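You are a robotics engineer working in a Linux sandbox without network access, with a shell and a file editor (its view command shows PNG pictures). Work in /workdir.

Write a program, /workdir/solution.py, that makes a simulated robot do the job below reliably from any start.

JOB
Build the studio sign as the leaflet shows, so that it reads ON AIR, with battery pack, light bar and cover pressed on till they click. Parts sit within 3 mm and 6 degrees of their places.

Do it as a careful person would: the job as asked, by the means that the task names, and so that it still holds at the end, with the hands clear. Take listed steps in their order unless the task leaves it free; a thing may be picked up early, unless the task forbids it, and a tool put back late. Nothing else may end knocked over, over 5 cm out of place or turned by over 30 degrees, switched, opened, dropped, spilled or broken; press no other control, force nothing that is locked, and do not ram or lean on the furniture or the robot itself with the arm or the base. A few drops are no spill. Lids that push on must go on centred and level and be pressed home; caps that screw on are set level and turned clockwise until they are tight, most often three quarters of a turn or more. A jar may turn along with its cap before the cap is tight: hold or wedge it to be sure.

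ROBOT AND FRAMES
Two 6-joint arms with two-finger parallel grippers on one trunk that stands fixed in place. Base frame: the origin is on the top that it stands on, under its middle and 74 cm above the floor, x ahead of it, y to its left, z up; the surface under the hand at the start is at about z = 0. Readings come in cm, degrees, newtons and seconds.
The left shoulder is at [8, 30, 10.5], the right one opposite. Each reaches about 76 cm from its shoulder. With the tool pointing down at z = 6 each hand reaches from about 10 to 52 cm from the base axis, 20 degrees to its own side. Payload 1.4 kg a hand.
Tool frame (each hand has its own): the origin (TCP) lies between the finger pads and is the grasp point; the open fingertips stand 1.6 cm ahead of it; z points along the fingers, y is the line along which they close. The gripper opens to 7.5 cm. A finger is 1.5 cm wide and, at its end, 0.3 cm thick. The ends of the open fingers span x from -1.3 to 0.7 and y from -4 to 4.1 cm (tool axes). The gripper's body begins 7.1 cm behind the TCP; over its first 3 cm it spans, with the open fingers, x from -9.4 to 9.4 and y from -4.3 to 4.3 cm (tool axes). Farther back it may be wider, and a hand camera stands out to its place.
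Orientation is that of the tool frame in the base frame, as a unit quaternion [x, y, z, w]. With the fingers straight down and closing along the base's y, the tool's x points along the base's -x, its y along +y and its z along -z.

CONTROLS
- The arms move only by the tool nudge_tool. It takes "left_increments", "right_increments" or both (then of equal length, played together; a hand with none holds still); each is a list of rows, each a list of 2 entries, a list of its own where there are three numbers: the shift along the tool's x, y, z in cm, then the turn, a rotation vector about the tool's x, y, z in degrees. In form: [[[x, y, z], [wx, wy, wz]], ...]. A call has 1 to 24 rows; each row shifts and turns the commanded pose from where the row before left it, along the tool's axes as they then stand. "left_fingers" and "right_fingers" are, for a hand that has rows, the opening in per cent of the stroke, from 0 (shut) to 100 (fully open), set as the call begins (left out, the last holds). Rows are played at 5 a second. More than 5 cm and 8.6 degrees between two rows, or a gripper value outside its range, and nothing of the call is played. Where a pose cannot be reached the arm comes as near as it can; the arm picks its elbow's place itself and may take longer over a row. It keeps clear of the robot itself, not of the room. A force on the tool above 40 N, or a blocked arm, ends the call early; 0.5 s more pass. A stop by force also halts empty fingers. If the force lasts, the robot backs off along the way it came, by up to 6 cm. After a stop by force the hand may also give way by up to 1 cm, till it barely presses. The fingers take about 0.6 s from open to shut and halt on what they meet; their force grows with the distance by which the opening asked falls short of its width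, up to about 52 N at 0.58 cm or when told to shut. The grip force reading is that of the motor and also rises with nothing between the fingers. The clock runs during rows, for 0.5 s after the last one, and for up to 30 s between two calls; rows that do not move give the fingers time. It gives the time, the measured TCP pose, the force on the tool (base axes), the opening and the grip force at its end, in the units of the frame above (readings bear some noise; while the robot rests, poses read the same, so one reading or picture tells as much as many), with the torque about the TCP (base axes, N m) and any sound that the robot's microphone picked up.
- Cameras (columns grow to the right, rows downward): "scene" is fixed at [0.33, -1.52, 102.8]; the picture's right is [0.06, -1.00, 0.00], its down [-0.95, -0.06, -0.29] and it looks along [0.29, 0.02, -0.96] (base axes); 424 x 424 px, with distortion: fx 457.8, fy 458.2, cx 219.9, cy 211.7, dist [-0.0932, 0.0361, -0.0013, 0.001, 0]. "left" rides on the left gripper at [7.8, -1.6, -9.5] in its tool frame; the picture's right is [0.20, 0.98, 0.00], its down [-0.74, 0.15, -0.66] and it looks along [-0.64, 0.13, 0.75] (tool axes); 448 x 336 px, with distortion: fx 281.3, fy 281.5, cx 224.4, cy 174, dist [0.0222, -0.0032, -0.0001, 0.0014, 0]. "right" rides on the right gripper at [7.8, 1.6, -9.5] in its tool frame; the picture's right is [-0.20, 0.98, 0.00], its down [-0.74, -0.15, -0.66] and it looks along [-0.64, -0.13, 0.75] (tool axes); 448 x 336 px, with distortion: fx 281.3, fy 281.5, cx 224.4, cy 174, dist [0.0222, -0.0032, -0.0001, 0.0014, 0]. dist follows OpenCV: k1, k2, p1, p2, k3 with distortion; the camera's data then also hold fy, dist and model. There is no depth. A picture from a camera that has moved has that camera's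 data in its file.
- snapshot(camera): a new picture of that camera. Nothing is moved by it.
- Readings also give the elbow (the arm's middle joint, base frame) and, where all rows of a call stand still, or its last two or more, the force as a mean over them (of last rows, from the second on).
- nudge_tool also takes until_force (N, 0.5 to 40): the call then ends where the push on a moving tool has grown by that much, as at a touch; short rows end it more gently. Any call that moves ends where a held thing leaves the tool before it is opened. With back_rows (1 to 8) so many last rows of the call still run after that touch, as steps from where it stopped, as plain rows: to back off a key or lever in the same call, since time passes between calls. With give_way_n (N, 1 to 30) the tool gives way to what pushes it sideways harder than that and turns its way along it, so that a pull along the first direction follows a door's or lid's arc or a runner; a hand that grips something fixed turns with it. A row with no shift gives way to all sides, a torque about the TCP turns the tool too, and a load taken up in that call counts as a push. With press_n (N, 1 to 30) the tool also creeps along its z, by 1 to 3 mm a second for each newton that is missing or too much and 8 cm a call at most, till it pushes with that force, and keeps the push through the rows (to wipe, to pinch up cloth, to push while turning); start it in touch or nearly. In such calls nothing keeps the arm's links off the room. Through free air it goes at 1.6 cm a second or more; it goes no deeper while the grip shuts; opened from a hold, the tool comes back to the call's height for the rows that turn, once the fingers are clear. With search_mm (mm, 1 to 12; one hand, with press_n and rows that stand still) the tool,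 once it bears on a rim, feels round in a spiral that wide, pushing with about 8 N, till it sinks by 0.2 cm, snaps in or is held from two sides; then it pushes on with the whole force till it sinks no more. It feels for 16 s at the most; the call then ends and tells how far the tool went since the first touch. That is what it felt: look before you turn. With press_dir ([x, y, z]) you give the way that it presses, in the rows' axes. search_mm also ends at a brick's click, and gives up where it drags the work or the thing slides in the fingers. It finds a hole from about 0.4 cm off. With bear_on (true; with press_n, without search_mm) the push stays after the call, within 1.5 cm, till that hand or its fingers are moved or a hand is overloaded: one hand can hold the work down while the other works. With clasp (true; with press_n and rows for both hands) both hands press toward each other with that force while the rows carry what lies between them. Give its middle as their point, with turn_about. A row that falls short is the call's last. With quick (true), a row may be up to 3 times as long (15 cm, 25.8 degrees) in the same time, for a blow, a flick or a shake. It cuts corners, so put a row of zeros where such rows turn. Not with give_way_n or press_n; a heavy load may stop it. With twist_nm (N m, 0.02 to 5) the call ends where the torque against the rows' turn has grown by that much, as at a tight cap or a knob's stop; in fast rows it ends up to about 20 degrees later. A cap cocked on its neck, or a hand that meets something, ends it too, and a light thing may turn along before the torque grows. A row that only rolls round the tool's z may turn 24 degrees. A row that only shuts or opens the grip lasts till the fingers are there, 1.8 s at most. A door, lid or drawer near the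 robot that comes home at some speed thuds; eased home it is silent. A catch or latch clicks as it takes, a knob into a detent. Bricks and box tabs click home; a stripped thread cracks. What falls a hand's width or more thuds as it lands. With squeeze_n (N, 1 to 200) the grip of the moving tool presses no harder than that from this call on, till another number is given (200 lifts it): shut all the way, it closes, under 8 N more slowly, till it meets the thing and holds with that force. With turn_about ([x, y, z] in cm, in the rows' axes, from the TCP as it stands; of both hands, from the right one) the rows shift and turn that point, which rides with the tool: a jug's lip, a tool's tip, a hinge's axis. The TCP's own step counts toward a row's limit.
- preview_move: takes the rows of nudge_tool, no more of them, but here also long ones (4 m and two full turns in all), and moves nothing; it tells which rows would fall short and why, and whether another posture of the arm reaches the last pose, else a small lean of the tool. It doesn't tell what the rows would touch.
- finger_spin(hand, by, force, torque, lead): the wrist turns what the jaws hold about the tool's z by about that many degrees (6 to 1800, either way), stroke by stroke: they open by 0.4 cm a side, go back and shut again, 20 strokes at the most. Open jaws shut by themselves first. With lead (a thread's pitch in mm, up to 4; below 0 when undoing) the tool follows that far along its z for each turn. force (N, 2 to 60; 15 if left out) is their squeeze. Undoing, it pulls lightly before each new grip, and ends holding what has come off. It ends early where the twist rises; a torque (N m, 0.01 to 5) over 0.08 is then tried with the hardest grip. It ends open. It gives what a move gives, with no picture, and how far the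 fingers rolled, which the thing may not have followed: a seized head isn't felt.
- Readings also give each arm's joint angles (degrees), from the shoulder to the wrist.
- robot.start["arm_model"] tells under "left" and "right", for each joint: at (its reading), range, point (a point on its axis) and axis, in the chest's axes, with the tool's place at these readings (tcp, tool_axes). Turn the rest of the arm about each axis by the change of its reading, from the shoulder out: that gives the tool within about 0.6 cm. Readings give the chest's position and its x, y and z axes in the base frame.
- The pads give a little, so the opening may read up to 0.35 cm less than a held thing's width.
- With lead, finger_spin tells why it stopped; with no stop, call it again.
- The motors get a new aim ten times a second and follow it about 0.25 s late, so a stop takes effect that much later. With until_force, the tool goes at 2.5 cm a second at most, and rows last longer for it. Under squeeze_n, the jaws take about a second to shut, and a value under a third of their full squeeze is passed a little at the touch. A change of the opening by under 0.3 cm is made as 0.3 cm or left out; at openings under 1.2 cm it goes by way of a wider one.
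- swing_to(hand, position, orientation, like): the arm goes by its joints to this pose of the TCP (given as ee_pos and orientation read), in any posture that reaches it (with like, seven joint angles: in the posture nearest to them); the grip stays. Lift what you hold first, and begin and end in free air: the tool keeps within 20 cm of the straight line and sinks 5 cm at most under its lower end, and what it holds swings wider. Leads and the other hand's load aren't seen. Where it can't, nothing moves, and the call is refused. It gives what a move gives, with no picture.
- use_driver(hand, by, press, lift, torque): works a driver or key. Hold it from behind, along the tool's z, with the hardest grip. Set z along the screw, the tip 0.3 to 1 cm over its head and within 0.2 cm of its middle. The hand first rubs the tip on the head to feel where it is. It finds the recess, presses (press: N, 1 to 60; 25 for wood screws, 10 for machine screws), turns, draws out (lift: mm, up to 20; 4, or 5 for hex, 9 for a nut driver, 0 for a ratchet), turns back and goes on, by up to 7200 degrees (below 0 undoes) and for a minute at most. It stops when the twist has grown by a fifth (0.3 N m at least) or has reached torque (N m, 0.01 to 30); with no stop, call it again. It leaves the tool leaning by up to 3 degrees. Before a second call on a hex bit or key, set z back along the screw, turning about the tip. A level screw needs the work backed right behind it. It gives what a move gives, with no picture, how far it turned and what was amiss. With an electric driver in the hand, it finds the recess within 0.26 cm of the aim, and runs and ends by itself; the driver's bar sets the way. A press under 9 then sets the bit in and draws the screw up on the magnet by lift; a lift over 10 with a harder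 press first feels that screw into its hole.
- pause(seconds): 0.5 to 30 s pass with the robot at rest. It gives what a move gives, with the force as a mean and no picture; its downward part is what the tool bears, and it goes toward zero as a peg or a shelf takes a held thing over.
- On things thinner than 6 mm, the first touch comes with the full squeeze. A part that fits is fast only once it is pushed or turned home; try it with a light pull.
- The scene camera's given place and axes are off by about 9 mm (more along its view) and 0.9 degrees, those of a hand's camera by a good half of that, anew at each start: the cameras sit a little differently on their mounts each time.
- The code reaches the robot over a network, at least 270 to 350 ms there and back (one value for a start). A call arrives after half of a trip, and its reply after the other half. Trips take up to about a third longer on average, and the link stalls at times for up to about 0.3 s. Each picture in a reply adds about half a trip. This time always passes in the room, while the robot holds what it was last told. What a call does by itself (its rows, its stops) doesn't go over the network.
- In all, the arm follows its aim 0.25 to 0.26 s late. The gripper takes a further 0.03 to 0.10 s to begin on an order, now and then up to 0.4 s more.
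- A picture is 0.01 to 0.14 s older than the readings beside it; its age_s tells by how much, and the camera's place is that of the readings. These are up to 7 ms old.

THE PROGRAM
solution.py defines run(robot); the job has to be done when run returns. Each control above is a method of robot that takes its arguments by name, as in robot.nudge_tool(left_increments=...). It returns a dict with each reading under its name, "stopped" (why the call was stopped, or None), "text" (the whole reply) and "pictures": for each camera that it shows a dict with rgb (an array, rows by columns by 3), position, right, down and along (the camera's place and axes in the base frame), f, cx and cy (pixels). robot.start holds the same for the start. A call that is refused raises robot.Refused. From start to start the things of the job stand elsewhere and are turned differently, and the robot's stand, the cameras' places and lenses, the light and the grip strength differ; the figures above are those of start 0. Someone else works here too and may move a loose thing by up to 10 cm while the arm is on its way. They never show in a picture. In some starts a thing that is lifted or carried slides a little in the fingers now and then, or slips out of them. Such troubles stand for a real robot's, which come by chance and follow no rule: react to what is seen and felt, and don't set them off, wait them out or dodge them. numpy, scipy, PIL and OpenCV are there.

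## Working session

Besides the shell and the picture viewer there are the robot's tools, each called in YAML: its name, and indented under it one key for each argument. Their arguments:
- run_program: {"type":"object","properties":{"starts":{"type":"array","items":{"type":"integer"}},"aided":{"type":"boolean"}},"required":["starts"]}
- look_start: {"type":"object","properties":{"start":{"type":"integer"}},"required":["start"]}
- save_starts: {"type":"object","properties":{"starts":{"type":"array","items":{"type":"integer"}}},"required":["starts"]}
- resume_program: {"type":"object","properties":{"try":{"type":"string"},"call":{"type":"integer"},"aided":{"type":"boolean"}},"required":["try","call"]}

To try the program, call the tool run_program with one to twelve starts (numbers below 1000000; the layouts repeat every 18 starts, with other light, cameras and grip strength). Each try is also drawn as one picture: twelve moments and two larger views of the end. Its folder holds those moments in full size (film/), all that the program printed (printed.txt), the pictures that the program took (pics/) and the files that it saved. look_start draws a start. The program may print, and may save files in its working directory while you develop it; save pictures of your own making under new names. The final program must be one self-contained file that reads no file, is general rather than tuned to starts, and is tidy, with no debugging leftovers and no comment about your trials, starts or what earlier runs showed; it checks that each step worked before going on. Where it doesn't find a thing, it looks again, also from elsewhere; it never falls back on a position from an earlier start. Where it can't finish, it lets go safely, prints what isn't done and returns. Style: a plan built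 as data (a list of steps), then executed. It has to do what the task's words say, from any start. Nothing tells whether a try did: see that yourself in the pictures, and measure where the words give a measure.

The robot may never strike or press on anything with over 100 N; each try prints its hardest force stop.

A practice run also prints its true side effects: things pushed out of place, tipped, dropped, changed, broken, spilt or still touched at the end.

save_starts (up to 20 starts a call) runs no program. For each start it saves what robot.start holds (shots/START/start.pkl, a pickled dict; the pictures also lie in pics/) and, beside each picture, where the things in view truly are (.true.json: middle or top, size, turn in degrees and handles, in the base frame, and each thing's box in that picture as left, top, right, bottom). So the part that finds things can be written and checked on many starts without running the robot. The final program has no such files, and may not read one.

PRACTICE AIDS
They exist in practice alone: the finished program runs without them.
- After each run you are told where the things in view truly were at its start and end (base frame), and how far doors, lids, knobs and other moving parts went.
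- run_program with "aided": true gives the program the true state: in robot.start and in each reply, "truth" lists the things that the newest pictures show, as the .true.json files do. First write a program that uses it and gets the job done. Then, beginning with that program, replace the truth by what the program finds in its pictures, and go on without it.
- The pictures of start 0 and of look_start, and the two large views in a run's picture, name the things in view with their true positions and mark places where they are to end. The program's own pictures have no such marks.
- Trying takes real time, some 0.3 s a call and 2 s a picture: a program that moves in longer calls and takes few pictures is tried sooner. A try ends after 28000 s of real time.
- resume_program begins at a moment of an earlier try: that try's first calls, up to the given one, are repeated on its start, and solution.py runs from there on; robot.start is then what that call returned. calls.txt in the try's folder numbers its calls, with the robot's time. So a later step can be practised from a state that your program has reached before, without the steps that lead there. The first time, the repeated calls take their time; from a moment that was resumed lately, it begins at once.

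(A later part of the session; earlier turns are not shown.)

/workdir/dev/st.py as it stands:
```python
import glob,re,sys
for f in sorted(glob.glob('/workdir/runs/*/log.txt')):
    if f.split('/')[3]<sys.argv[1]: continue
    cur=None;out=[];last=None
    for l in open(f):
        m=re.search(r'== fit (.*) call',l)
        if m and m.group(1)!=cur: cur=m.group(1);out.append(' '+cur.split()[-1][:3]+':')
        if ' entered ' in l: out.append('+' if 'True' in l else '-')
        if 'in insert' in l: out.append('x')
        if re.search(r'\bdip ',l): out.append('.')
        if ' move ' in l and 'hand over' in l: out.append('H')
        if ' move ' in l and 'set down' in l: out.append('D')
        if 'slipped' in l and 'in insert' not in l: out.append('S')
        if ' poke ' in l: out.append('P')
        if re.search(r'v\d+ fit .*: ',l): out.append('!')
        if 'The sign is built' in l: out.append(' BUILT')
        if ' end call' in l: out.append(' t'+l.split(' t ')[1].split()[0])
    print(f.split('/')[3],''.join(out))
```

run_program:
  starts: [326,327,330,331,332,333,334,335,336,337,338,339]
  aided: true

```text
start 326: the program ran to its end; ended at 970 s after 455 calls; force stops 0; side effects: none; picture: runs/050_start326/film.png
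truly, at the start (base frame, cm): o-shaped letter middle [29.3, 12.8, 3.5], turned 90.0 degrees; n-shaped letter middle [35.5, 18.0, 3.5], turned -90.0 degrees; a-shaped letter middle [39.9, 23.9, 3.5], turned 177.0 degrees; i-shaped letter middle [39.0, 37.7, 1.4], turned -88.0 degrees; r-shaped letter middle [31.4, 26.5, 3.5], turned 41.0 degrees; red panel middle [35.5, -22.3, 4.9], turned 0.0 degrees; light bar middle [42.3, 4.9, 1.3], turned 63.0 degrees; battery pack middle [34.9, -27.1, 2.0], turned 91.0 degrees; sign cover middle [35.5, -33.5, 1.9], turned 0.0 degrees; field recorder middle [48.0, 38.5, 3.1], turned -90.0 degrees; purple t-shirt middle [36.3, -51.2, 4.4], its own corners (two of the hem, then the upper outer ends) [[35.5, -41.8, 0.3], [38.1, -52.2, 0.2], [23.4, -43.1, 1.2], [42.2, -44.3, 0.1]], the middle of its top edge [33.1, -62.2, 0.5], 12% lying open; blue lead middle [33.4, 49.5, 0.3]; headphone amp middle [48.0, 51.5, 3.7], turned -90.0 degrees; purple lead middle [25.5, 49.5, 0.3]; blue work board middle [35.5, -4.0, 1.3], turned -90.0 degrees; sign plinth middle [29.1, -4.0, 6.1], turned -90.0 degrees
truly, at the end (base frame, cm): o-shaped letter middle [25.4, 4.7, 5.1], turned 90.0 degrees; n-shaped letter middle [25.4, 0.9, 5.1], turned -90.0 degrees; a-shaped letter middle [25.4, -5.1, 5.1], turned 90.0 degrees; i-shaped letter middle [25.5, -8.9, 5.1], turned 90.0 degrees; r-shaped letter middle [25.4, -12.7, 5.1], turned -90.0 degrees; red panel middle [27.2, -4.1, 6.5], turned 90.0 degrees; battery pack middle [32.1, -4.0, 3.6], turned -90.0 degrees; sign cover middle [27.2, -4.0, 11.3], turned 90.0 degrees; purple lead middle [25.5, 49.5, 0.3]; purple plug middle [27.6, 63.4, 0.6], turned 0.0 degrees; blue lead middle [33.4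, 49.5, 0.3]; purple t-shirt middle [36.3, -51.2, 4.4], its own corners (two of the hem, then the upper outer ends) [[35.5, -41.8, 0.3], [38.1, -52.2, 0.2], [23.4, -43.1, 1.2], [42.2, -44.3, 0.1]], the middle of its top edge [33.1, -62.2, 0.5], 12% lying open; blue plug middle [31.4, 64.5, 0.7], turned 0.0 degrees; blue plug middle [35.6, 64.5, 0.7], turned 0.0 degrees; headphone amp middle [48.0, 51.5, 3.7], turned -90.0 degrees; field recorder middle [48.0, 38.5, 3.1], turned -90.0 degrees
The sign is built.

start 327: the program ran to its end; ended at 967 s after 450 calls; force stops 0; side effects: none; picture: runs/050_start327/film.png
truly, at the start (base frame, cm): o-shaped letter middle [17.4, 15.5, 2.9], turned 151.0 degrees; n-shaped letter middle [49.3, 29.2, 3.5], turned 85.0 degrees; a-shaped letter middle [40.1, 22.1, 3.5], turned 131.0 degrees; i-shaped letter middle [33.9, 35.2, 0.6], turned -154.0 degrees; r-shaped letter middle [17.3, 25.1, 0.6], turned 77.0 degrees; red panel middle [35.5, -22.3, 4.9], turned 0.0 degrees; light bar middle [46.5, 8.1, 1.3], turned -83.0 degrees; battery pack middle [43.7, -6.6, 2.0], turned -116.0 degrees; sign cover middle [35.5, -33.5, 1.9], turned 0.0 degrees; field recorder middle [48.0, 38.5, 3.1], turned -90.0 degrees; purple t-shirt middle [36.3, -51.2, 4.4], its own corners (two of the hem, then the upper outer ends) [[35.5, -41.8, 0.3], [38.1, -52.2, 0.2], [23.4, -43.1, 1.2], [42.2, -44.3, 0.1]], the middle of its top edge [33.1, -62.2, 0.5], 12% lying open; blue lead middle [33.4, 49.5, 0.3]; headphone amp middle [48.0, 51.5, 3.7], turned -90.0 degrees; purple lead middle [25.5, 49.5, 0.3]; blue work board middle [35.5, -4.0, 1.3], turned -90.0 degrees; sign plinth middle [29.1, -4.0, 6.1], turned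 -90.0 degrees
truly, at the end (base frame, cm): o-shaped letter middle [25.4, 4.7, 5.1], turned 90.0 degrees; n-shaped letter middle [25.4, 0.9, 5.1], turned -90.0 degrees; a-shaped letter middle [25.4, -5.2, 5.1], turned 91.0 degrees; i-shaped letter middle [25.4, -8.9, 5.1], turned -90.0 degrees; r-shaped letter middle [25.5, -12.7, 5.1], turned -90.0 degrees; red panel middle [27.2, -4.1, 6.5], turned 90.0 degrees; battery pack middle [32.1, -4.0, 3.6], turned -90.0 degrees; sign cover middle [27.2, -4.0, 11.3], turned 90.0 degrees; purple lead middle [25.5, 49.5, 0.3]; purple t-shirt middle [36.3, -51.2, 4.4], its own corners (two of the hem, then the upper outer ends) [[35.5, -41.8, 0.3], [38.1, -52.2, 0.2], [23.4, -43.1, 1.2], [42.2, -44.3, 0.1]], the middle of its top edge [33.1, -62.2, 0.5], 12% lying open; blue lead middle [33.4, 49.5, 0.3]; headphone amp middle [48.0, 51.5, 3.7], turned -90.0 degrees; field recorder middle [48.0, 38.5, 3.1], turned -90.0 degrees
The sign is built.

start 330: the program ran to its end; ended at 889 s after 428 calls; force stops 0; side effects: none; picture: runs/050_start330/film.png
truly, at the start (base frame, cm): o-shaped letter middle [32.4, -6.3, 3.5], turned 153.0 degrees; n-shaped letter middle [41.0, 4.5, 3.5], turned -99.0 degrees; a-shaped letter middle [48.2, 3.0, 3.5], turned 33.0 degrees; i-shaped letter middle [35.5, 7.0, 3.5], turned -90.0 degrees; r-shaped letter middle [12.3, 5.6, 2.9], turned 94.0 degrees; red panel middle [35.5, -42.3, 4.9], turned 0.0 degrees; light bar middle [45.1, -16.9, 1.3], turned 110.0 degrees; battery pack middle [42.7, -36.9, 2.0], turned 78.0 degrees; sign cover middle [35.5, -53.5, 1.9], turned 0.0 degrees; headphone amp middle [48.0, 31.5, 3.7], turned -90.0 degrees;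 blue lead middle [33.4, 29.5, 0.3]; blue work board middle [35.5, -24.0, 1.3], turned -90.0 degrees; sign plinth middle [29.1, -24.0, 6.1], turned -90.0 degrees; field recorder middle [48.0, 18.5, 3.1], turned -90.0 degrees; purple lead middle [25.5, 29.5, 0.3]; blue plug middle [35.6, 44.5, 0.7], turned 0.0 degrees
truly, at the end (base frame, cm): o-shaped letter middle [25.4, -15.3, 5.1], turned -90.0 degrees; n-shaped letter middle [25.5, -19.1, 5.1], turned -90.0 degrees; a-shaped letter middle [25.5, -25.1, 5.1], turned 90.0 degrees; i-shaped letter middle [25.4, -28.9, 5.1], turned -89.0 degrees; r-shaped letter middle [25.4, -32.8, 5.1], turned -90.0 degrees; red panel middle [27.2, -24.1, 6.5], turned 90.0 degrees; battery pack middle [32.1, -24.0, 3.6], turned -90.0 degrees; sign cover middle [27.2, -24.0, 11.3], turned 90.0 degrees; purple plug middle [23.4, 43.4, 0.6], turned 0.0 degrees; yellow plug middle [27.6, 58.3, 0.6], turned -180.0 degrees; purple plug middle [27.6, 43.4, 0.6], turned 0.0 degrees; red plug middle [31.4, 57.5, 0.7], turned 180.0 degrees; blue plug middle [31.4, 44.5, 0.7], turned 0.0 degrees; red plug middle [35.6, 57.5, 0.7], turned -180.0 degrees; blue plug middle [35.6, 44.5, 0.7], turned 0.0 degrees; purple lead middle [25.5, 29.5, 0.3]
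fit red panel: the red panel did not go into its place
The sign is built.

start 331: the program ran to its end; ended at 837 s after 389 calls; force stops 0; side effects: none; picture: runs/050_start331/film.png
truly, at the start (base frame, cm): o-shaped letter middle [18.0, -3.5, 2.9], turned -59.0 degrees; n-shaped letter middle [35.5, 13.0, 3.5], turned -90.0 degrees; a-shaped letter middle [53.2, 21.0, 0.6], turned -137.0 degrees; i-shaped letter middle [39.1, 21.2, 3.5], turned 7.0 degrees; r-shaped letter middle [17.6, 14.2, 2.9], turned -144.0 degrees; red panel middle [35.5, -27.3, 4.9], turned 0.0 degrees; light bar middle [43.1, -3.9, 1.3], turned -102.0 degrees; battery pack middle [45.5, -17.8, 2.0], turned 166.0 degrees; sign cover middle [35.5, -38.5, 1.9], turned 0.0 degrees; field recorder middle [48.0, 33.5, 3.1], turned -90.0 degrees; blue lead middle [33.4, 44.5, 0.3]; headphone amp middle [48.0, 46.5, 3.7], turned -90.0 degrees; purple lead middle [25.5, 44.5, 0.3]; blue work board middle [35.5, -9.0, 1.3], turned -90.0 degrees; sign plinth middle [29.1, -9.0, 6.1], turned -90.0 degrees; purple t-shirt middle [36.3, -56.2, 4.4], its own corners (two of the hem, then the upper outer ends) [[35.5, -46.8, 0.3], [38.1, -57.2, 0.2], [23.4, -48.1, 1.2], [42.2, -49.3, 0.1]], the middle of its top edge [33.1, -67.2, 0.5], 12% lying open
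truly, at the end (base frame, cm): o-shaped letter middle [25.4, -0.4, 5.1], turned -90.0 degrees; n-shaped letter middle [25.4, -4.2, 5.1], turned -90.0 degrees; a-shaped letter middle [25.4, -10.1, 5.1], turned 90.0 degrees; i-shaped letter middle [25.4, -13.9, 5.1], turned -89.0 degrees; r-shaped letter middle [25.4, -17.8, 5.1], turned -90.0 degrees; red panel middle [27.2, -9.1, 6.5], turned 90.0 degrees; battery pack middle [32.1, -9.0, 3.6], turned 90.0 degrees; sign cover middle [27.2, -9.0, 11.3], turned 90.0 degrees; purple plug middle [23.4, 58.4, 0.6], turned 0.0 degrees; purple lead middle [25.5, 44.5, 0.3]; purple plug middle [27.6, 58.4, 0.6], turned 0.0 degrees; blue plug middle [31.4, 59.5, 0.7], turned 0.0 degrees; purple t-shirt middle [36.3, -56.2, 4.4], its own corners (two of the hem, then the upper outer ends) [[35.5, -46.8, 0.3], [38.1, -57.2, 0.2], [23.4, -48.1, 1.2], [42.2, -49.3, 0.1]], the middle of its top edge [33.1, -67.2, 0.5], 12% lying open; blue lead middle [33.4, 44.5, 0.3]; yellow plug middle [23.4, 73.3, 0.6], turned 180.0 degrees; blue plug middle [35.6, 59.5, 0.7], turned 0.0 degrees
The sign is built.

start 332: the program ran to its end; ended at 902 s after 438 calls; force stops 0; side effects: none; picture: runs/050_start332/film.png
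truly, at the start (base frame, cm): o-shaped letter middle [17.2, -15.0, 2.9], turned 64.0 degrees; n-shaped letter middle [40.6, -0.8, 3.5], turned 158.0 degrees; a-shaped letter middle [43.4, 7.2, 3.5], turned 135.0 degrees; i-shaped letter middle [49.6, 7.9, 3.5], turned 78.0 degrees; r-shaped letter middle [8.0, 5.3, 2.9], turned -160.0 degrees; red panel middle [35.5, -42.3, 4.9], turned 0.0 degrees; light bar middle [44.4, -17.8, 1.3], turned 100.0 degrees; battery pack middle [46.6, -31.4, 2.0], turned -8.0 degrees; sign cover middle [35.5, -53.5, 1.9], turned 0.0 degrees; headphone amp middle [48.0, 31.5, 3.7], turned -90.0 degrees; blue lead middle [33.4, 29.5, 0.3]; blue work board middle [35.5, -24.0, 1.3], turned -90.0 degrees; sign plinth middle [29.1, -24.0, 6.1], turned -90.0 degrees; field recorder middle [48.0, 18.5, 3.1], turned -90.0 degrees; purple lead middle [25.5, 29.5, 0.3]; blue plug middle [35.6, 44.5, 0.7], turned 0.0 degrees
truly, at the end (base frame, cm): o-shaped letter middle [25.4, -15.2, 5.1], turned -90.0 degrees; n-shaped letter middle [25.4, -19.1, 5.1], turned -90.0 degrees; a-shaped letter middle [25.4, -25.1, 5.1], turned 90.0 degrees; i-shaped letter middle [25.4, -28.9, 5.1], turned 90.0 degrees; r-shaped letter middle [25.4, -32.7, 5.1], turned -90.0 degrees; red panel middle [27.2, -23.9, 6.5], turned 90.0 degrees; battery pack middle [32.1, -24.0, 3.7], turned -90.0 degrees; sign cover middle [27.2, -24.0, 11.3], turned 90.0 degrees; purple plug middle [23.4, 43.4, 0.6], turned 0.0 degrees; yellow plug middle [23.4, 58.3, 0.6], turned 180.0 degrees; purple plug middle [27.6, 43.4, 0.6], turned 0.0 degrees; yellow plug middle [27.6, 58.3, 0.6], turned -180.0 degrees; blue plug middle [31.4, 44.5, 0.7], turned 0.0 degrees;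 red plug middle [31.4, 57.5, 0.7], turned 180.0 degrees; blue plug middle [35.6, 44.5, 0.7], turned 0.0 degrees; purple lead middle [25.5, 29.5, 0.3]
The sign is built.

start 333: the program ran to its end; ended at 800 s after 388 calls; force stops 0; side effects: none; picture: runs/050_start333/film.png
truly, at the start (base frame, cm): o-shaped letter middle [17.5, 2.9, 2.9], turned 101.0 degrees; n-shaped letter middle [35.5, 18.0, 3.5], turned -90.0 degrees; a-shaped letter middle [55.4, 26.5, 1.1], turned -3.0 degrees; i-shaped letter middle [39.3, 24.8, 3.5], turned -62.0 degrees; r-shaped letter middle [18.5, 16.4, 0.9], turned 147.0 degrees; red panel middle [35.5, -22.3, 4.9], turned 0.0 degrees; light bar middle [42.6, 3.1, 1.3], turned 77.0 degrees; battery pack middle [43.6, -12.7, 2.0], turned -64.0 degrees; sign cover middle [35.5, -33.5, 1.9], turned 0.0 degrees; field recorder middle [48.0, 38.5, 3.1], turned -90.0 degrees; purple t-shirt middle [36.3, -51.2, 4.4], its own corners (two of the hem, then the upper outer ends) [[35.5, -41.8, 0.3], [38.1, -52.2, 0.2], [23.4, -43.1, 1.2], [42.2, -44.3, 0.1]], the middle of its top edge [33.1, -62.2, 0.5], 12% lying open; blue lead middle [33.4, 49.5, 0.3]; headphone amp middle [48.0, 51.5, 3.7], turned -90.0 degrees; purple lead middle [25.5, 49.5, 0.3]; blue work board middle [35.5, -4.0, 1.3], turned -90.0 degrees; sign plinth middle [29.1, -4.0, 6.1], turned -90.0 degrees
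truly, at the end (base frame, cm): o-shaped letter middle [25.4, 4.7, 5.1], turned 89.0 degrees; n-shaped letter middle [25.4, 0.9, 5.1], turned -89.0 degrees; a-shaped letter middle [25.4, -5.1, 5.1], turned -90.0 degrees; i-shaped letter middle [25.4, -8.9, 5.1], turned -90.0 degrees; r-shaped letter middle [25.4, -12.7, 5.1], turned -90.0 degrees; red panel middle [27.3, -4.1, 6.5], turned 90.0 degrees; battery pack middle [32.1, -4.0, 3.6], turned -91.0 degrees; sign cover middle [27.2, -4.0, 11.3], turned 90.0 degrees; purple lead middle [25.5, 49.5, 0.3]; purple plug middle [23.4, 63.4, 0.6], turned 0.0 degrees; purple t-shirt middle [36.3, -51.2, 4.4], its own corners (two of the hem, then the upper outer ends) [[35.5, -41.8, 0.3], [38.1, -52.2, 0.2], [23.4, -43.1, 1.2], [42.2, -44.3, 0.1]], the middle of its top edge [33.1, -62.2, 0.5], 12% lying open; purple plug middle [27.6, 63.4, 0.6], turned 0.0 degrees; blue lead middle [33.4, 49.5, 0.3]; headphone amp middle [48.0, 51.5, 3.7], turned -90.0 degrees
The sign is built.

start 334: the program ran to its end; ended at 1087 s after 483 calls; force stops 0; side effects: none; picture: runs/050_start334/film.png
truly, at the start (base frame, cm): o-shaped letter middle [31.3, 8.3, 3.5], turned 38.0 degrees; n-shaped letter middle [43.7, 22.3, 3.5], turned -25.0 degrees; a-shaped letter middle [55.5, 21.5, 0.6], turned 84.0 degrees; i-shaped letter middle [48.7, 24.2, 3.5], turned -68.0 degrees; r-shaped letter middle [18.4, 23.8, 2.9], turned -83.0 degrees; red panel middle [35.5, -27.3, 4.9], turned 0.0 degrees; light bar middle [41.1, -1.0, 1.3], turned 69.0 degrees; battery pack middle [48.7, -16.6, 2.0], turned -1.0 degrees; sign cover middle [35.5, -38.5, 1.9], turned 0.0 degrees; field recorder middle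 [48.0, 33.5, 3.1], turned -90.0 degrees; blue lead middle [33.4, 44.5, 0.3]; headphone amp middle [48.0, 46.5, 3.7], turned -90.0 degrees; purple lead middle [25.5, 44.5, 0.3]; blue work board middle [35.5, -9.0, 1.3], turned -90.0 degrees; sign plinth middle [29.1, -9.0, 6.1], turned -90.0 degrees; purple t-shirt middle [36.3, -56.2, 4.4], its own corners (two of the hem, then the upper outer ends) [[35.5, -46.8, 0.3], [38.1, -57.2, 0.2], [23.4, -48.1, 1.2], [42.2, -49.3, 0.1]], the middle of its top edge [33.1, -67.2, 0.5], 12% lying open
truly, at the end (base frame, cm): o-shaped letter middle [25.4, -0.3, 5.1], turned -91.0 degrees; n-shaped letter middle [25.4, -4.1, 5.1], turned -90.0 degrees; a-shaped letter middle [25.5, -10.1, 5.1], turned -90.0 degrees; i-shaped letter middle [25.4, -13.9, 5.1], turned -89.0 degrees; r-shaped letter middle [25.4, -17.7, 5.1], turned -90.0 degrees; red panel middle [27.2, -9.0, 6.5], turned 90.0 degrees; sign cover middle [27.2, -9.0, 11.3], turned 90.0 degrees; purple t-shirt middle [36.3, -56.2, 4.4], its own corners (two of the hem, then the upper outer ends) [[35.5, -46.8, 0.3], [38.1, -57.2, 0.2], [23.4, -48.1, 1.2], [42.2, -49.3, 0.1]], the middle of its top edge [33.1, -67.2, 0.5], 12% lying open; headphone amp middle [48.0, 46.5, 3.7], turned -90.0 degrees
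The sign is built.

start 335: the program ran to its end; ended at 981 s after 439 calls; force stops 0; side effects: none; picture: runs/050_start335/film.png
truly, at the start (base frame, cm): o-shaped letter middle [28.6, -6.1, 3.5], turned -147.0 degrees; n-shaped letter middle [49.8, 9.7, 3.5], turned 9.0 degrees; a-shaped letter middle [39.9, 2.3, 3.5], turned 45.0 degrees; i-shaped letter middle [49.7, 4.3, 3.5], turned -128.0 degrees; r-shaped letter middle [13.1, 5.4, 2.9], turned -36.0 degrees; red panel middle [35.5, -42.3, 4.9], turned 0.0 degrees; light bar middle [40.4, -27.9, 1.3], turned -101.0 degrees; battery pack middle [46.3, -24.7, 2.0], turned -81.0 degrees; sign cover middle [35.5, -53.5, 1.9], turned 0.0 degrees; headphone amp middle [48.0, 31.5, 3.7], turned -90.0 degrees; blue lead middle [33.4, 29.5, 0.3]; blue work board middle [35.5, -24.0, 1.3], turned -90.0 degrees; sign plinth middle [29.1, -24.0, 6.1], turned -90.0 degrees; field recorder middle [48.0, 18.5, 3.1], turned -90.0 degrees; purple lead middle [25.5, 29.5, 0.3]; blue plug middle [35.6, 44.5, 0.7], turned 0.0 degrees
truly, at the end (base frame, cm): o-shaped letter middle [25.4, -15.3, 5.1], turned -90.0 degrees; n-shaped letter middle [25.4, -19.1, 5.1], turned -90.0 degrees; a-shaped letter middle [25.4, -25.1, 5.1], turned 90.0 degrees; i-shaped letter middle [25.5, -28.8, 5.1], turned -90.0 degrees; r-shaped letter middle [25.5, -32.7, 5.1], turned -90.0 degrees; red panel middle [27.2, -23.9, 6.5], turned 90.0 degrees; light bar middle [28.8, -24.0, 3.3], turned 90.0 degrees; battery pack middle [32.1, -24.0, 3.6], turned -90.0 degrees; sign cover middle [27.2, -24.0, 11.3], turned 90.0 degrees; purple plug middle [23.4, 43.4, 0.6], turned 0.0 degrees; purple plug middle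 [27.6, 43.4, 0.6], turned 0.0 degrees; blue plug middle [31.4, 44.5, 0.7], turned 0.0 degrees; blue plug middle [35.6, 44.5, 0.7], turned 0.0 degrees; purple lead middle [25.5, 29.5, 0.3]; purple t-shirt middle [36.3, -71.2, 4.4], its own corners (two of the hem, then the upper outer ends) [[35.5, -61.8, 0.3], [38.1, -72.2, 0.2], [23.4, -63.1, 1.2], [42.2, -64.3, 0.1]], the middle of its top edge [33.1, -82.2, 0.5], 12% lying open; blue lead middle [33.4, 29.5, 0.3]
The sign is built.

start 336: the program ran to its end; ended at 893 s after 401 calls; force stops 0; side effects: none; picture: runs/050_start336/film.png
truly, at the start (base frame, cm): o-shaped letter middle [24.5, 23.0, 3.5], turned 42.0 degrees; n-shaped letter middle [53.4, 33.4, 0.6], turned -76.0 degrees; a-shaped letter middle [44.3, 39.5, 3.5], turned 162.0 degrees; i-shaped letter middle [39.7, 28.5, 3.5], turned -40.0 degrees; r-shaped letter middle [13.7, 45.8, 2.9], turned 130.0 degrees; red panel middle [35.5, -12.3, 4.9], turned 0.0 degrees; light bar middle [44.8, 1.1, 1.3], turned 98.0 degrees; battery pack middle [36.9, -16.8, 2.0], turned -138.0 degrees; sign cover middle [35.5, -23.5, 1.9], turned 0.0 degrees; purple t-shirt middle [36.2, -41.2, 4.3], its own corners (two of the hem, then the upper outer ends) [[35.5, -31.8, 0.3], [38.1, -42.2, 0.2], [23.3, -33.2, 1.2], [42.2, -34.3, 0.1]], the middle of its top edge [33.1, -52.2, 0.5], 12% lying open; field recorder middle [48.0, 48.5, 3.1], turned -90.0 degrees; blue work board middle [35.5, 6.0, 1.3], turned -90.0 degrees; sign plinth middle [29.1, 6.0, 6.1], turned -90.0 degrees; studio sign leaflet middle [61.0, 6.0, 13.3], turned -90.0 degrees; blue lead middle [33.4, 59.5, 0.3]; headphone amp middle [48.0, 61.5, 3.7],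 turned -90.0 degrees
truly, at the end (base frame, cm): o-shaped letter middle [25.4, 14.7, 5.1], turned -90.0 degrees; n-shaped letter middle [25.4, 10.9, 5.1], turned -90.0 degrees; a-shaped letter middle [25.4, 4.9, 5.1], turned 90.0 degrees; i-shaped letter middle [25.4, 1.1, 5.1], turned -90.0 degrees; r-shaped letter middle [25.4, -2.8, 5.1], turned -90.0 degrees; red panel middle [27.2, 5.9, 6.5], turned 90.0 degrees; battery pack middle [32.1, 6.0, 3.6], turned 90.0 degrees; sign cover middle [27.2, 6.0, 11.3], turned 90.0 degrees; purple lead middle [25.5, 59.5, 0.3]; purple t-shirt middle [36.2, -41.2, 4.3], its own corners (two of the hem, then the upper outer ends) [[35.5, -31.8, 0.3], [38.1, -42.2, 0.2], [23.3, -33.2, 1.2], [42.2, -34.3, 0.1]], the middle of its top edge [33.1, -52.2, 0.5], 12% lying open; blue lead middle [33.4, 59.5, 0.3]; purple plug middle [23.4, 73.4, 0.6], turned 0.0 degrees; purple plug middle [27.6, 73.4, 0.6], turned 0.0 degrees; blue plug middle [31.4, 74.5, 0.7], turned 0.0 degrees; blue plug middle [35.6, 74.5, 0.7], turned 0.0 degrees; field recorder middle [48.0, 48.5, 3.1], turned -90.0 degrees
The sign is built.

start 337: the program ran to its end; ended at 1437 s after 667 calls; force stops 0; side effects: none; picture: runs/050_start337/film.png
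truly, at the start (base frame, cm): o-shaped letter middle [30.6, 18.7, 3.5], turned 38.0 degrees; n-shaped letter middle [48.3, 29.3, 3.5], turned 148.0 degrees; a-shaped letter middle [47.2, 21.7, 3.5], turned 59.0 degrees; i-shaped letter middle [39.2, 30.3, 3.5], turned -55.0 degrees; r-shaped letter middle [26.1, 33.9, 2.9], turned 144.0 degrees; red panel middle [35.5, -22.3, 4.9], turned 0.0 degrees; light bar middle [45.6, -0.5, 1.3], turned -90.0 degrees; battery pack middle [39.5, -6.2, 2.0], turned -73.0 degrees; sign cover middle [35.5, -33.5, 1.9], turned 0.0 degrees; field recorder middle [48.0, 38.5, 3.1], turned -90.0 degrees; purple t-shirt middle [36.3, -51.2, 4.4], its own corners (two of the hem, then the upper outer ends) [[35.5, -41.8, 0.3], [38.1, -52.2, 0.2], [23.4, -43.1, 1.2], [42.2, -44.3, 0.1]], the middle of its top edge [33.1, -62.2, 0.5], 12% lying open; blue lead middle [33.4, 49.5, 0.3]; headphone amp middle [48.0, 51.5, 3.7], turned -90.0 degrees; purple lead middle [25.5, 49.5, 0.3]; blue work board middle [35.5, -4.0, 1.3], turned -90.0 degrees; sign plinth middle [29.1, -4.0, 6.1], turned -90.0 degrees
truly, at the end (base frame, cm): o-shaped letter middle [25.4, 4.7, 5.1], turned -90.0 degrees; n-shaped letter middle [25.4, 0.9, 5.1], turned -90.0 degrees; a-shaped letter middle [25.4, -5.1, 5.1], turned -90.0 degrees; i-shaped letter middle [25.4, -9.0, 5.1], turned -90.0 degrees; r-shaped letter middle [25.4, -12.8, 5.1], turned -90.0 degrees; red panel middle [27.3, -4.1, 6.5], turned 90.0 degrees; sign cover middle [27.2, -4.0, 11.3], turned 90.0 degrees; purple lead middle [25.5, 49.5, 0.3]; purple plug middle [23.4, 63.4, 0.6], turned 0.0 degrees; purple plug middle [27.6, 63.4, 0.6], turned 0.0 degrees; purple t-shirt middle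 [36.3, -51.2, 4.4], its own corners (two of the hem, then the upper outer ends) [[35.5, -41.8, 0.3], [38.1, -52.2, 0.2], [23.4, -43.1, 1.2], [42.2, -44.3, 0.1]], the middle of its top edge [33.1, -62.2, 0.5], 12% lying open; blue plug middle [31.4, 64.5, 0.7], turned 0.0 degrees; blue lead middle [33.4, 49.5, 0.3]; blue plug middle [35.6, 64.5, 0.7], turned 0.0 degrees; headphone amp middle [48.0, 51.5, 3.7], turned -90.0 degrees
fit light bar: the light bar slipped out of the left hand
fit light bar: the light bar could not be brought to its place
fit light bar: the light bar sits too deep in the left hand
The sign is built.

start 338: the program ran to its end; ended at 1623 s after 730 calls; force stops 0; side effects: none; picture: runs/050_start338/film.png
truly, at the start (base frame, cm): o-shaped letter middle [13.3, -6.1, 0.9], turned -42.0 degrees; n-shaped letter middle [48.6, 19.8, 0.6], turned -113.0 degrees; a-shaped letter middle [44.5, 15.2, 3.5], turned -167.0 degrees; i-shaped letter middle [32.0, 29.7, 0.6], turned 23.0 degrees; r-shaped letter middle [25.3, 22.8, 3.5], turned -153.0 degrees; red panel middle [30.5, -27.3, 4.9], turned 0.0 degrees; light bar middle [38.8, 2.8, 1.3], turned 109.0 degrees; battery pack middle [42.0, -11.5, 2.0], turned 146.0 degrees; sign cover middle [30.5, -38.5, 1.9], turned 0.0 degrees; field recorder middle [43.0, 33.5, 3.1], turned -90.0 degrees; headphone amp middle [43.0, 46.5, 3.7], turned -90.0 degrees; blue lead middle [28.4, 44.5, 0.3]; blue work board middle [30.5, -9.0, 1.3], turned -90.0 degrees; studio sign leaflet middle [56.0, -9.0, 13.3], turned -90.0 degrees; purple lead middle [20.5, 44.5, 0.3]; sign plinth middle [24.1, -9.0, 6.1], turned -90.0 degrees
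truly, at the end (base frame, cm): o-shaped letter middle [20.5, -0.3, 5.1], turned -90.0 degrees; n-shaped letter middle [20.4, -4.1, 5.1], turned -90.0 degrees; a-shaped letter middle [20.5, -10.1, 5.1], turned 90.0 degrees; i-shaped letter middle [20.5, -13.9, 5.1], turned 91.0 degrees; r-shaped letter middle [20.5, -17.7, 5.1], turned -90.0 degrees; red panel middle [22.2, -9.0, 6.5], turned 90.0 degrees; sign cover middle [22.3, -9.0, 11.3], turned 90.0 degrees; purple plug middle [18.4, 58.4, 0.6], turned 0.0 degrees; purple lead middle [20.5, 44.5, 0.3]; purple plug middle [22.6, 58.4, 0.6], turned 0.0 degrees; blue plug middle [26.4, 59.5, 0.7], turned 0.0 degrees; purple t-shirt middle [31.3, -56.2, 4.4], its own corners (two of the hem, then the upper outer ends) [[30.5, -46.8, 0.3], [33.1, -57.2, 0.2], [18.4, -48.1, 1.2], [37.2, -49.3, 0.1]], the middle of its top edge [28.1, -67.2, 0.5], 12% lying open; blue lead middle [28.4, 44.5, 0.3]; headphone amp middle [43.0, 46.5, 3.7], turned -90.0 degrees; field recorder middle [43.0, 33.5, 3.1], turned -90.0 degrees
fit battery pack: the battery pack did not go into its place
fit letter A: no free way for the right arm
The sign is built.

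start 339: the program ran to its end; ended at 1016 s after 459 calls; force stops 0; side effects: none; picture: runs/050_start339/film.png
truly, at the start (base frame, cm): o-shaped letter middle [17.5, 12.3, 3.5], turned -15.0 degrees; n-shaped letter middle [49.1, 23.4, 0.6], turned 106.0 degrees; a-shaped letter middle [33.5, 29.7, 0.6], turned 180.0 degrees; i-shaped letter middle [36.4, 17.0, 3.5], turned -3.0 degrees; r-shaped letter middle [24.8, 16.3, 3.5], turned 82.0 degrees; red panel middle [30.5, -27.3, 4.9], turned 0.0 degrees; light bar middle [41.5, -11.7, 1.3], turned -92.0 degrees; battery pack middle [35.0, -10.1, 2.0], turned -145.0 degrees; sign cover middle [30.5, -38.5, 1.9], turned 0.0 degrees; field recorder middle [43.0, 33.5, 3.1], turned -90.0 degrees; headphone amp middle [43.0, 46.5, 3.7], turned -90.0 degrees; blue lead middle [28.4, 44.5, 0.3]; studio sign leaflet middle [56.3, -11.5, 13.3], turned -89.0 degrees; blue work board middle [30.5, -9.0, 1.3], turned -90.0 degrees; purple lead middle [20.5, 44.5, 0.3]; sign plinth middle [24.1, -9.0, 6.1], turned -90.0 degrees
truly, at the end (base frame, cm): o-shaped letter middle [20.4, -0.4, 5.1], turned -89.0 degrees; n-shaped letter middle [20.4, -4.1, 5.1], turned -90.0 degrees; a-shaped letter middle [20.4, -10.1, 5.1], turned -90.0 degrees; i-shaped letter middle [20.4, -13.9, 5.1], turned -90.0 degrees; r-shaped letter middle [20.5, -17.8, 5.1], turned -90.0 degrees; red panel middle [22.3, -9.1, 6.5], turned 90.0 degrees; battery pack middle [27.1, -9.0, 3.6], turned 90.0 degrees; sign cover middle [22.2, -9.0, 11.3], turned 90.0 degrees; purple plug middle [18.4, 58.4, 0.6], turned 0.0 degrees; purple lead middle [20.5, 44.5, 0.3]; purple plug middle [22.6, 58.4, 0.6], turned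 0.0 degrees; blue plug middle [26.4, 59.5, 0.7], turned 0.0 degrees; purple t-shirt middle [31.3, -56.2, 4.4], its own corners (two of the hem, then the upper outer ends) [[30.5, -46.8, 0.3], [33.1, -57.2, 0.2], [18.4, -48.1, 1.2], [37.2, -49.3, 0.1]], the middle of its top edge [28.1, -67.2, 0.5], 12% lying open; blue lead middle [28.4, 44.5, 0.3]; blue plug middle [30.6, 59.5, 0.7], turned 0.0 degrees; yellow plug middle [22.6, 73.3, 0.6], turned -180.0 degrees
fit letter A: the fingers missed the letter A
The sign is built.
```

```bash
cd /workdir; python3 dev/st.py 050; awk '/== fit light bar/,/== fit letter O/' runs/050_start337/log.txt | grep -v " ends \| glow \| rub \|hover\|touch" | cut -c1-190 | head -110
```

```text
050_start326  pac:..+ bar:H++P O:D.+ N:..+ R:D..+ I:H..+ A:.+ pan:+ cov:+ BUILT t969.9
050_start327  pac:.+ bar:H-+P O:..+ N:...+ R:H...+ I:H.+ A:.+ pan:+ cov:+ BUILT t966.4
050_start330  pac:.+ bar:H+ O:.+ N:..+ R:D.+ I:.+ A:D...+ pan:---!+ cov:+ BUILT t888.4
050_start331  pac:.+ bar:H+ O:...+ N:.+ R:D.+ I:.+ A:H...+ pan:+ cov:+ BUILT t836.4
050_start332  pac:.....+ bar:Hx-+ O:.+ N:..+ R:....+ I:D.+ A:D...+ pan:+ cov:+ BUILT t902.0
050_start333  pac:.+ bar:H+P O:.+ N:.+ R:H.+ I:.+ A:H.+ pan:+ cov:+ BUILT t799.8
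050_start334  pac:..+ bar:H+P O:..+ N:..+ R:D..+ I:.+ A:H.+ pan:+ cov:+ BUILT t1087.3
050_start335  pac:..+ bar:H+ O:D.+ N:..+ R:..+ I:D.+ A:........+ pan:+ cov:+ BUILT t981.2
050_start336  pac:D.+ bar:H+ O:..+ N:H.+ R:D.+ I:...+ A:..+ pan:+ cov:+ BUILT t893.2
050_start337  pac:..+ bar:HDS!HDDDDD!DDD!HH+ O:.+ N:D..+ R:D...+ I:..+ A:..+ pan:+ cov:+ BUILT t1436.4
050_start338  pac:........-........-........-!D...+ bar:H+ O:H....+ N:H.+ R:D.....+ I:H...+ A:H!HD..+ pan:+ cov:--+ BUILT t1623.3
050_start339  pac:........+ bar:H+ O:.+ N:H..+ R:D.+ I:..+ A:H!H..+ pan:+ cov:+ BUILT t1015.6
v046 == fit light bar call 127 t 329.7 cpu 57
v047  pick right hand over 13.1 2.2 [-0.5  -0.87  0.  ] 329.7
v048    sight 0.77 | bar up[-0.03  1.    0.03] m20.8 e0.87 c1.00 s0.79 [ 0.05 -0.03 -0.21  1.62 -1.15  0.45] truth[-0.03  0.19  0.17] y-90 t90
v049    sight 0.78 | bar up[-0.03  1.    0.02] m22.8 e0.84 c1.00 s0.89 [ 0.02 -0.07 -0.04  0.25 -0.43  0.11] truth[-0.05  0.24  0.21] y-90 t90
v049   closed 2.2 2.06 [-0.19 -0.36 -0.16  1.41 -0.7  -0.15]
v049  move right hand over 10.7 [-0.5  -0.87  0.  ] 350.4
v050   hold 0.77 fit 0.81 [ 0.03  0.02  0.08 -0.31  2.3  -0.59] truth[ 0.39  0.21 -0.14] y-140 t38
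v051   hand-over 0.62 fit 0.77 [ 0.23  0.26 -0.14 -0.35  0.28  0.59] truth[ 0.06 -0.16 -0.1 ] y-140 t38
v052   hand-over 0.66 fit 0.77 [ 0.02 -0.02 -0.02 -0.05  0.04  0.22] truth[ 0.04 -0.14 -0.08] y-140 t38
v052   closed 1.4 1.3 [ 0.04  0.06  0.11 -0.09  0.32 -0.19]
v052  move left set down 14.3 [ 0.26  0.   -0.97] 374.4
v053   hold 0.72 fit 0.50 [-0.31 -0.05  0.01  0.08 -0.91  0.32] truth[ 0.28 -0.16 -0.15] y-80 t1
v053   down [-0.22 -0.03  0.17 -0.14  0.51 -0.1 ]
v053  pick left seat 7.9 1.4 [ 0.26  0.   -0.97] 394.3
v054    sight 0.70 | bar up[-0.    0.01  1.  ] m16.3 e0.67 c1.00 s0.98 [-0.06  0.02  0.11  0.24 -0.27 -0.44] truth[ 0.36 -0.02 -0.11] y-80 t0
v054   closed 1.4 1.3 [ 0.13 -0.09  0.1   0.43  0.16 -0.81]
v054  move left seat 5.5 [ 0.26  0.   -0.97] 408.7
v054   seat at call 167
v054     ! 169 stopped in row 7 (left hand): the held thing left the tool; the commanded pose is now the measured one []
v054 fit light bar: the light bar slipped out of the left hand
v054 == fit light bar call 169 t 416.8 cpu 63
v058    inspect right 0.91 [-11.94  -4.79   6.12] | bar up[-0. -0. -1.] m-2.4 e0.37 c-0.18 s1.00 | bar up[ 0.24  0.02 -0.97] m-4.5 e0.54 c-0.75 s1.00 f0.91
v060    inspect left 0.70 [-19.16  -2.25   0.7 ] | bar up[-0.01  1.    0.  ] m19.9 e0.72 c0.94 s0.98 | bar up[-0.   -0.33 -0.95] m16.8 e0.69 c0.97 s0.94 f0.76
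v060   found light bar credit 1.00 truth[-0.57  0.   -0.4 ] y-75 t90
v060  pick right hand over 12.9 2.2 [-0.26 -0.97  0.  ] 436.1
v061    sight 0.80 | bar up[0.01 1.   0.02] m8.7 e0.65 c0.77 s0.38 [-0.77  0.04 -0.4  -1.27  0.58  0.5 ] truth[ 0.2  -0.03 -0.01] y-75 t90
v062    sight 0.83 | bar up[ 0.    1.   -0.01] m13.1 e0.70 c0.94 s0.38 [-0.04  0.54 -0.3   0.68 -1.35  0.56] truth[ 0.2  -0.38  0.29] y-75 t90
v062   closed 2.2 2.06 [-0.08  0.28 -0.26 -0.09  0.46  0.42]
v062  move right hand over 11.2 [-0.26 -0.97  0.  ] 483.5
v063   hold 0.76 fit 0.78 [-0.04 -0.05 -0.08 -0.16 -2.04 -0.84] truth[0.42 0.03 0.02] y-160 t46
v064   hand-over 0.65 fit 0.66 [ 1.26 -0.09 -0.57  1.07  0.82  1.48] truth[-0.74  0.16  0.68] y-160 t46
v065   hand-over 0.65 fit 0.64 [ 0.11  0.03 -0.2   0.6  -0.32 -0.07] truth[-0.85  0.13  0.87] y-160 t46
v065   closed 1.4 1.32 [-0.08 -0.1   0.06  0.43 -0.26 -0.12]
v065  move left set down 14.3 [-0.26  0.   -0.97] 505.8
v066   narrow 0.59 wide 0.68 0.25
v066   hold 0.71 fit 0.68 [ 0.72  0.01 -1.05 -0.35  1.34  0.49] truth[ 0.25  0.1  -0.05] y100 t3
v066   down [-0.03 -0.31  0.12 -0.8  -0.04  0.03]
v066  pick left seat 7.9 1.4 [-0.26  0.   -0.97] 531.4
v067    sight 0.71 | bar up[ 0. -0.  1.] m16.6 e0.70 c1.00 s0.96 [-0.1  -0.04  0.09  0.25 -0.17 -0.37] truth[ 0.3  -0.06 -0.09] y100 t0
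v067   closed 1.4 1.3 [ 0.01 -0.04  0.09  0.03  0.25  0.03]
v067  move left set down 14.3 [-0.26  0.   -0.97] 543.5
v068   hold 0.71 fit 0.59 [-0.11 -0.01 -0.06 -0.17 -0.88 -0.18] truth[ 0.31 -0.17 -0.15] y100 t0
v068   down [ 0.1  -0.15  0.16 -0.55 -0.12  0.15]
v068  pick left seat 7.9 1.4 [-0.26  0.   -0.97] 555.7
v069    sight 0.70 | bar up[ 0.01 -0.    1.  ] m15.0 e0.69 c1.00 s1.00 [-0.04  0.04  0.2   0.48 -0.14  0.39] truth[ 0.44 -0.14 -0.2 ] y100 t0
v069   closed 1.4 1.3 [-0.01  0.09  0.09 -0.45  0.12 -0.63]
v069  move left set down 14.3 [-0.26  0.   -0.97] 568.4
v070   hold 0.72 fit 0.57 [-0.21 -0.06  0.02  0.18 -0.59  0.61] truth[ 0.24 -0.19 -0.19] y99 t1
v070   down [-0.03 -0.11  0.21 -0.51 -0.11 -0.19]
v070  pick left seat 7.9 1.4 [-0.26  0.   -0.97] 580.3
v071    sight 0.72 | bar up[0. 0. 1.] m15.6 e0.64 c1.00 s0.98 [-0.05 -0.1   0.09  0.14  0.05 -0.61] truth[ 0.35 -0.1  -0.09] y100 t0
v071   closed 1.4 1.3 [-0.    0.01  0.11 -0.29 -0.06  0.01]
v071  move left set down 14.3 [-0.26  0.   -0.97] 592.0
v072   hold 0.71 fit 0.58 [-0.1  -0.02 -0.11 -0.12 -0.7  -0.23] truth[ 0.27 -0.14 -0.2 ] y100 t0
v072   down [ 0.11 -0.05  0.17 -0.45 -0.26  0.18]
v072  pick left seat 7.9 1.4 [-0.26  0.   -0.97] 604.1
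v073    sight 0.71 | bar up[ 0.01 -0.06  1.  ] m13.0 e0.59 c1.00 s0.98 [ 0.08  0.06  0.18  0.9  -3.05  0.47] truth[ 0.42 -0.16 -0.18] y100 t0
v073   closed 1.4 1.3 [-0.2   0.04 -0.02  1.33  0.11 -1.3 ]
v073  move left set down 14.3 [-0.26  0.   -0.97] 618.3
v074   hold 0.71 fit 0.61 [-0.2  -0.05  0.04  0.13 -0.44  0.6 ] truth[ 0.25 -0.2  -0.16] y99 t0
v074   down [ 0.03 -0.13  0.13 -0.34 -0.06  0.02]
v074 fit light bar: the light bar could not be brought to its place
v074 == fit light bar call 271 t 629.9 cpu 81
v076    inspect left 1.00 [-24.   -2.    1.1] | bar up[-0.02  0.09  1.  ] m23.7 e0.74 c1.00 s0.98 | bar up[-0.02  0.09  1.  ] m12.8 e0.52 c1.00 s0.98 f0.94
v076   found light bar credit 1.00 truth[ 0.03 -0.14 -0.41] y100 t0
v076  pick left seat 7.9 1.4 [-0.26  0.   -0.97] 642.0
v077    sight 0.69 | bar up[0.01 0.06 1.  ] m13.3 e0.55 c1.00 s0.98 [-0.2   0.   -0.2   1.71 -1.29  0.55] truth[ 0.23 -0.14 -0.21] y100 t0
v077   closed 1.4 1.3 [-0.02 -0.    0.15 -0.43 -0.2  -0.04]
v077  move left set down 14.3 [-0.26  0.   -0.97] 659.1
v078   hold 0.72 fit 0.56 [-0.22 -0.05 -0.03  0.11 -0.62  0.53] truth[ 0.25 -0.13 -0.12] y119 t1
v078   down [-0.06  0.12  0.35  0.03  0.1   0.01]
v078  pick left seat 7.9 1.4 [-0.26  0.   -0.97] 671.7
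v079    sight 0.68 | bar up[ 0.02 -0.01  1.  ] m13.3 e0.58 c1.00 s0.96 [-0.06  0.22  0.22  1.2   0.07  0.87] truth[ 0.36 -0.22  0.08] y121 t4
v080    sight 0.68 | bar up[ 0.02 -0.02  1.  ] m12.7 e0.54 c1.00 s1.00 [-0.04  0.01  0.16  0.27 -0.33  0.11] truth[-0.42  1.15 -0.05] y121 t4
v080   closed 1.4 1.3 [0.02 0.08 0.1  0.5  0.31 2.14]
v080  move left set down 14.3 [-0.26  0.   -0.97] 687.5
v081   hold 0.69 fit 0.66 [-0.38  0.01  0.02 -0.22 -3.45 -0.16] truth[-0.61  1.42 -0.1 ] y120 t3
v081   down [ 0.07 -0.04  0.36 -0.14 -0.18 -0.1 ]
v081  pick left seat 7.9 1.4 [-0.26  0.   -0.97] 699.2
v082    sight 0.72 | bar up[ 0. -0.  1.] m11.7 e0.49 c1.00 s0.99 [ 0.1  -0.09  0.01  0.25  0.05  0.14] truth[-0.6   1.39  0.29] y120 t3
v082   closed 1.4 1.3 [ 0.03  0.08  0.11 -0.49 -0.02 -1.43]
v082  move left set down 14.3 [-0.26  0.   -0.97] 712.3
v083   hold 0.72 fit 0.61 [-0.22 -0.   -0.26 -0.12 -1.7   0.64] truth[-0.61  1.37 -0.02] y119 t2
v083   down [-0.15 -0.2   0.28 -0.25  0.13 -0.43]
v083  pick left seat 7.9 1.4 [-0.26  0.   -0.97] 724.0
v084    sight 0.69 | bar up[-0.06  0.01  1.  ] m12.1 e0.50 c1.00 s0.87 [-0.44  0.24 -0.52 -3.38 -0.95 -0.22] truth[-0.36  0.96  0.82] y120 t3
v085    sight 0.70 | bar up[-0.06  0.03  1.  ] m17.0 e0.63 c1.00 s1.00 [ 0.52 -0.42 -0.28 -0.39  0.45 -0.42] truth[-0.88  1.39  1.1 ] y120 t3
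v086    sight 0.69 | bar up[-0.07  0.04  1.  ] m15.8 e0.60 c1.00 s0.94 [ 0.01 -0.13 -0.1  -0.71  0.48  0.1 ] truth[-0.88  1.52  1.2 ] y120 t3
v086   closed 1.4 1.33 [ 0.06  0.63 -0.22 -0.65  0.34  0.79]
v086  move left seat 5.3 [-0.26  0.   -0.97] 743.1
v086   seat at call 333
v087   narrow 0.62 wide 0.87 0.25
v087   hold 0.82 fit 0.87 [ 1.23  0.   -1.78 -0.2   1.93  0.75] truth[-0.01  0.05 -0.1 ] y89 t1
v087 fit light bar: the light bar sits too deep in the left hand
v087 == fit light bar call 335 t None cpu 93
v087  move left hand over 14.5 [-0.26  0.   -0.97] 747.8
v088   hold 0.74 fit 0.64 [-0.07 -0.    0.08  0.34 -0.19 -0.01] truth[-0.04 -0.15  0.05] y-143 t39
v089   hand-over 0.75 fit 0.71 [-0.32  0.29 -0.23 -0.31  0.12 -0.25] truth[ 0.28 -0.33  0.18] y-143 t38
v090   hand-over 0.77 fit 0.74 [-0.39  0.24 -0.43 -0.7   0.23  0.27] truth[ 0.67 -0.58  0.61] y-143 t38
v090   closed 2.2 2.06 [ 0.    0.18  0.26 -0.26 -0.06  0.13]
v090  move right hand over 15.5 [-0.5  -0.87  0.  ] 778.2
v091   hold 0.67 fit 0.72 [-0.36 -0.05 -0.6  -0.14 -0.73 -0.27] truth[ 0.1  -0.33  0.31] y-143 t38
v092   hand-over 0.68 fit 0.50 [ 0.04 -0.21  0.57 -0.2   0.82  0.41] truth[ 0.16 -0.01 -0.26] y-143 t38
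v093   hand-over 0.70 fit 0.60 [ 0.06  0.01 -0.06  0.32  0.5  -0.32] truth[ 0.11 -0.03 -0.2 ] y-143 t38
v093   closed 1.4 1.32 [ 0.04  0.03  0.07 -0.22  0.2   1.68]
v093  move left seat 5.5 [-0.26  0.   -0.97] 807.6
v093   seat at call 364
v094   hold 0.83 fit 0.84 [-0.08  0.01 -0.04 -0.32 -0.29 -0.14] truth[ 0.03 -0.02 -0.11] y91 t1
v095   hold 0.80 fit 0.83 [ 0.01 -0.02 -0.02  0.3  -0.08  0.1 ] truth[ 0.01 -0.15 -0.13] y89 t4
v095   entered True 852.9 truth[0.02 0.1  0.2 ] y90 t1
```

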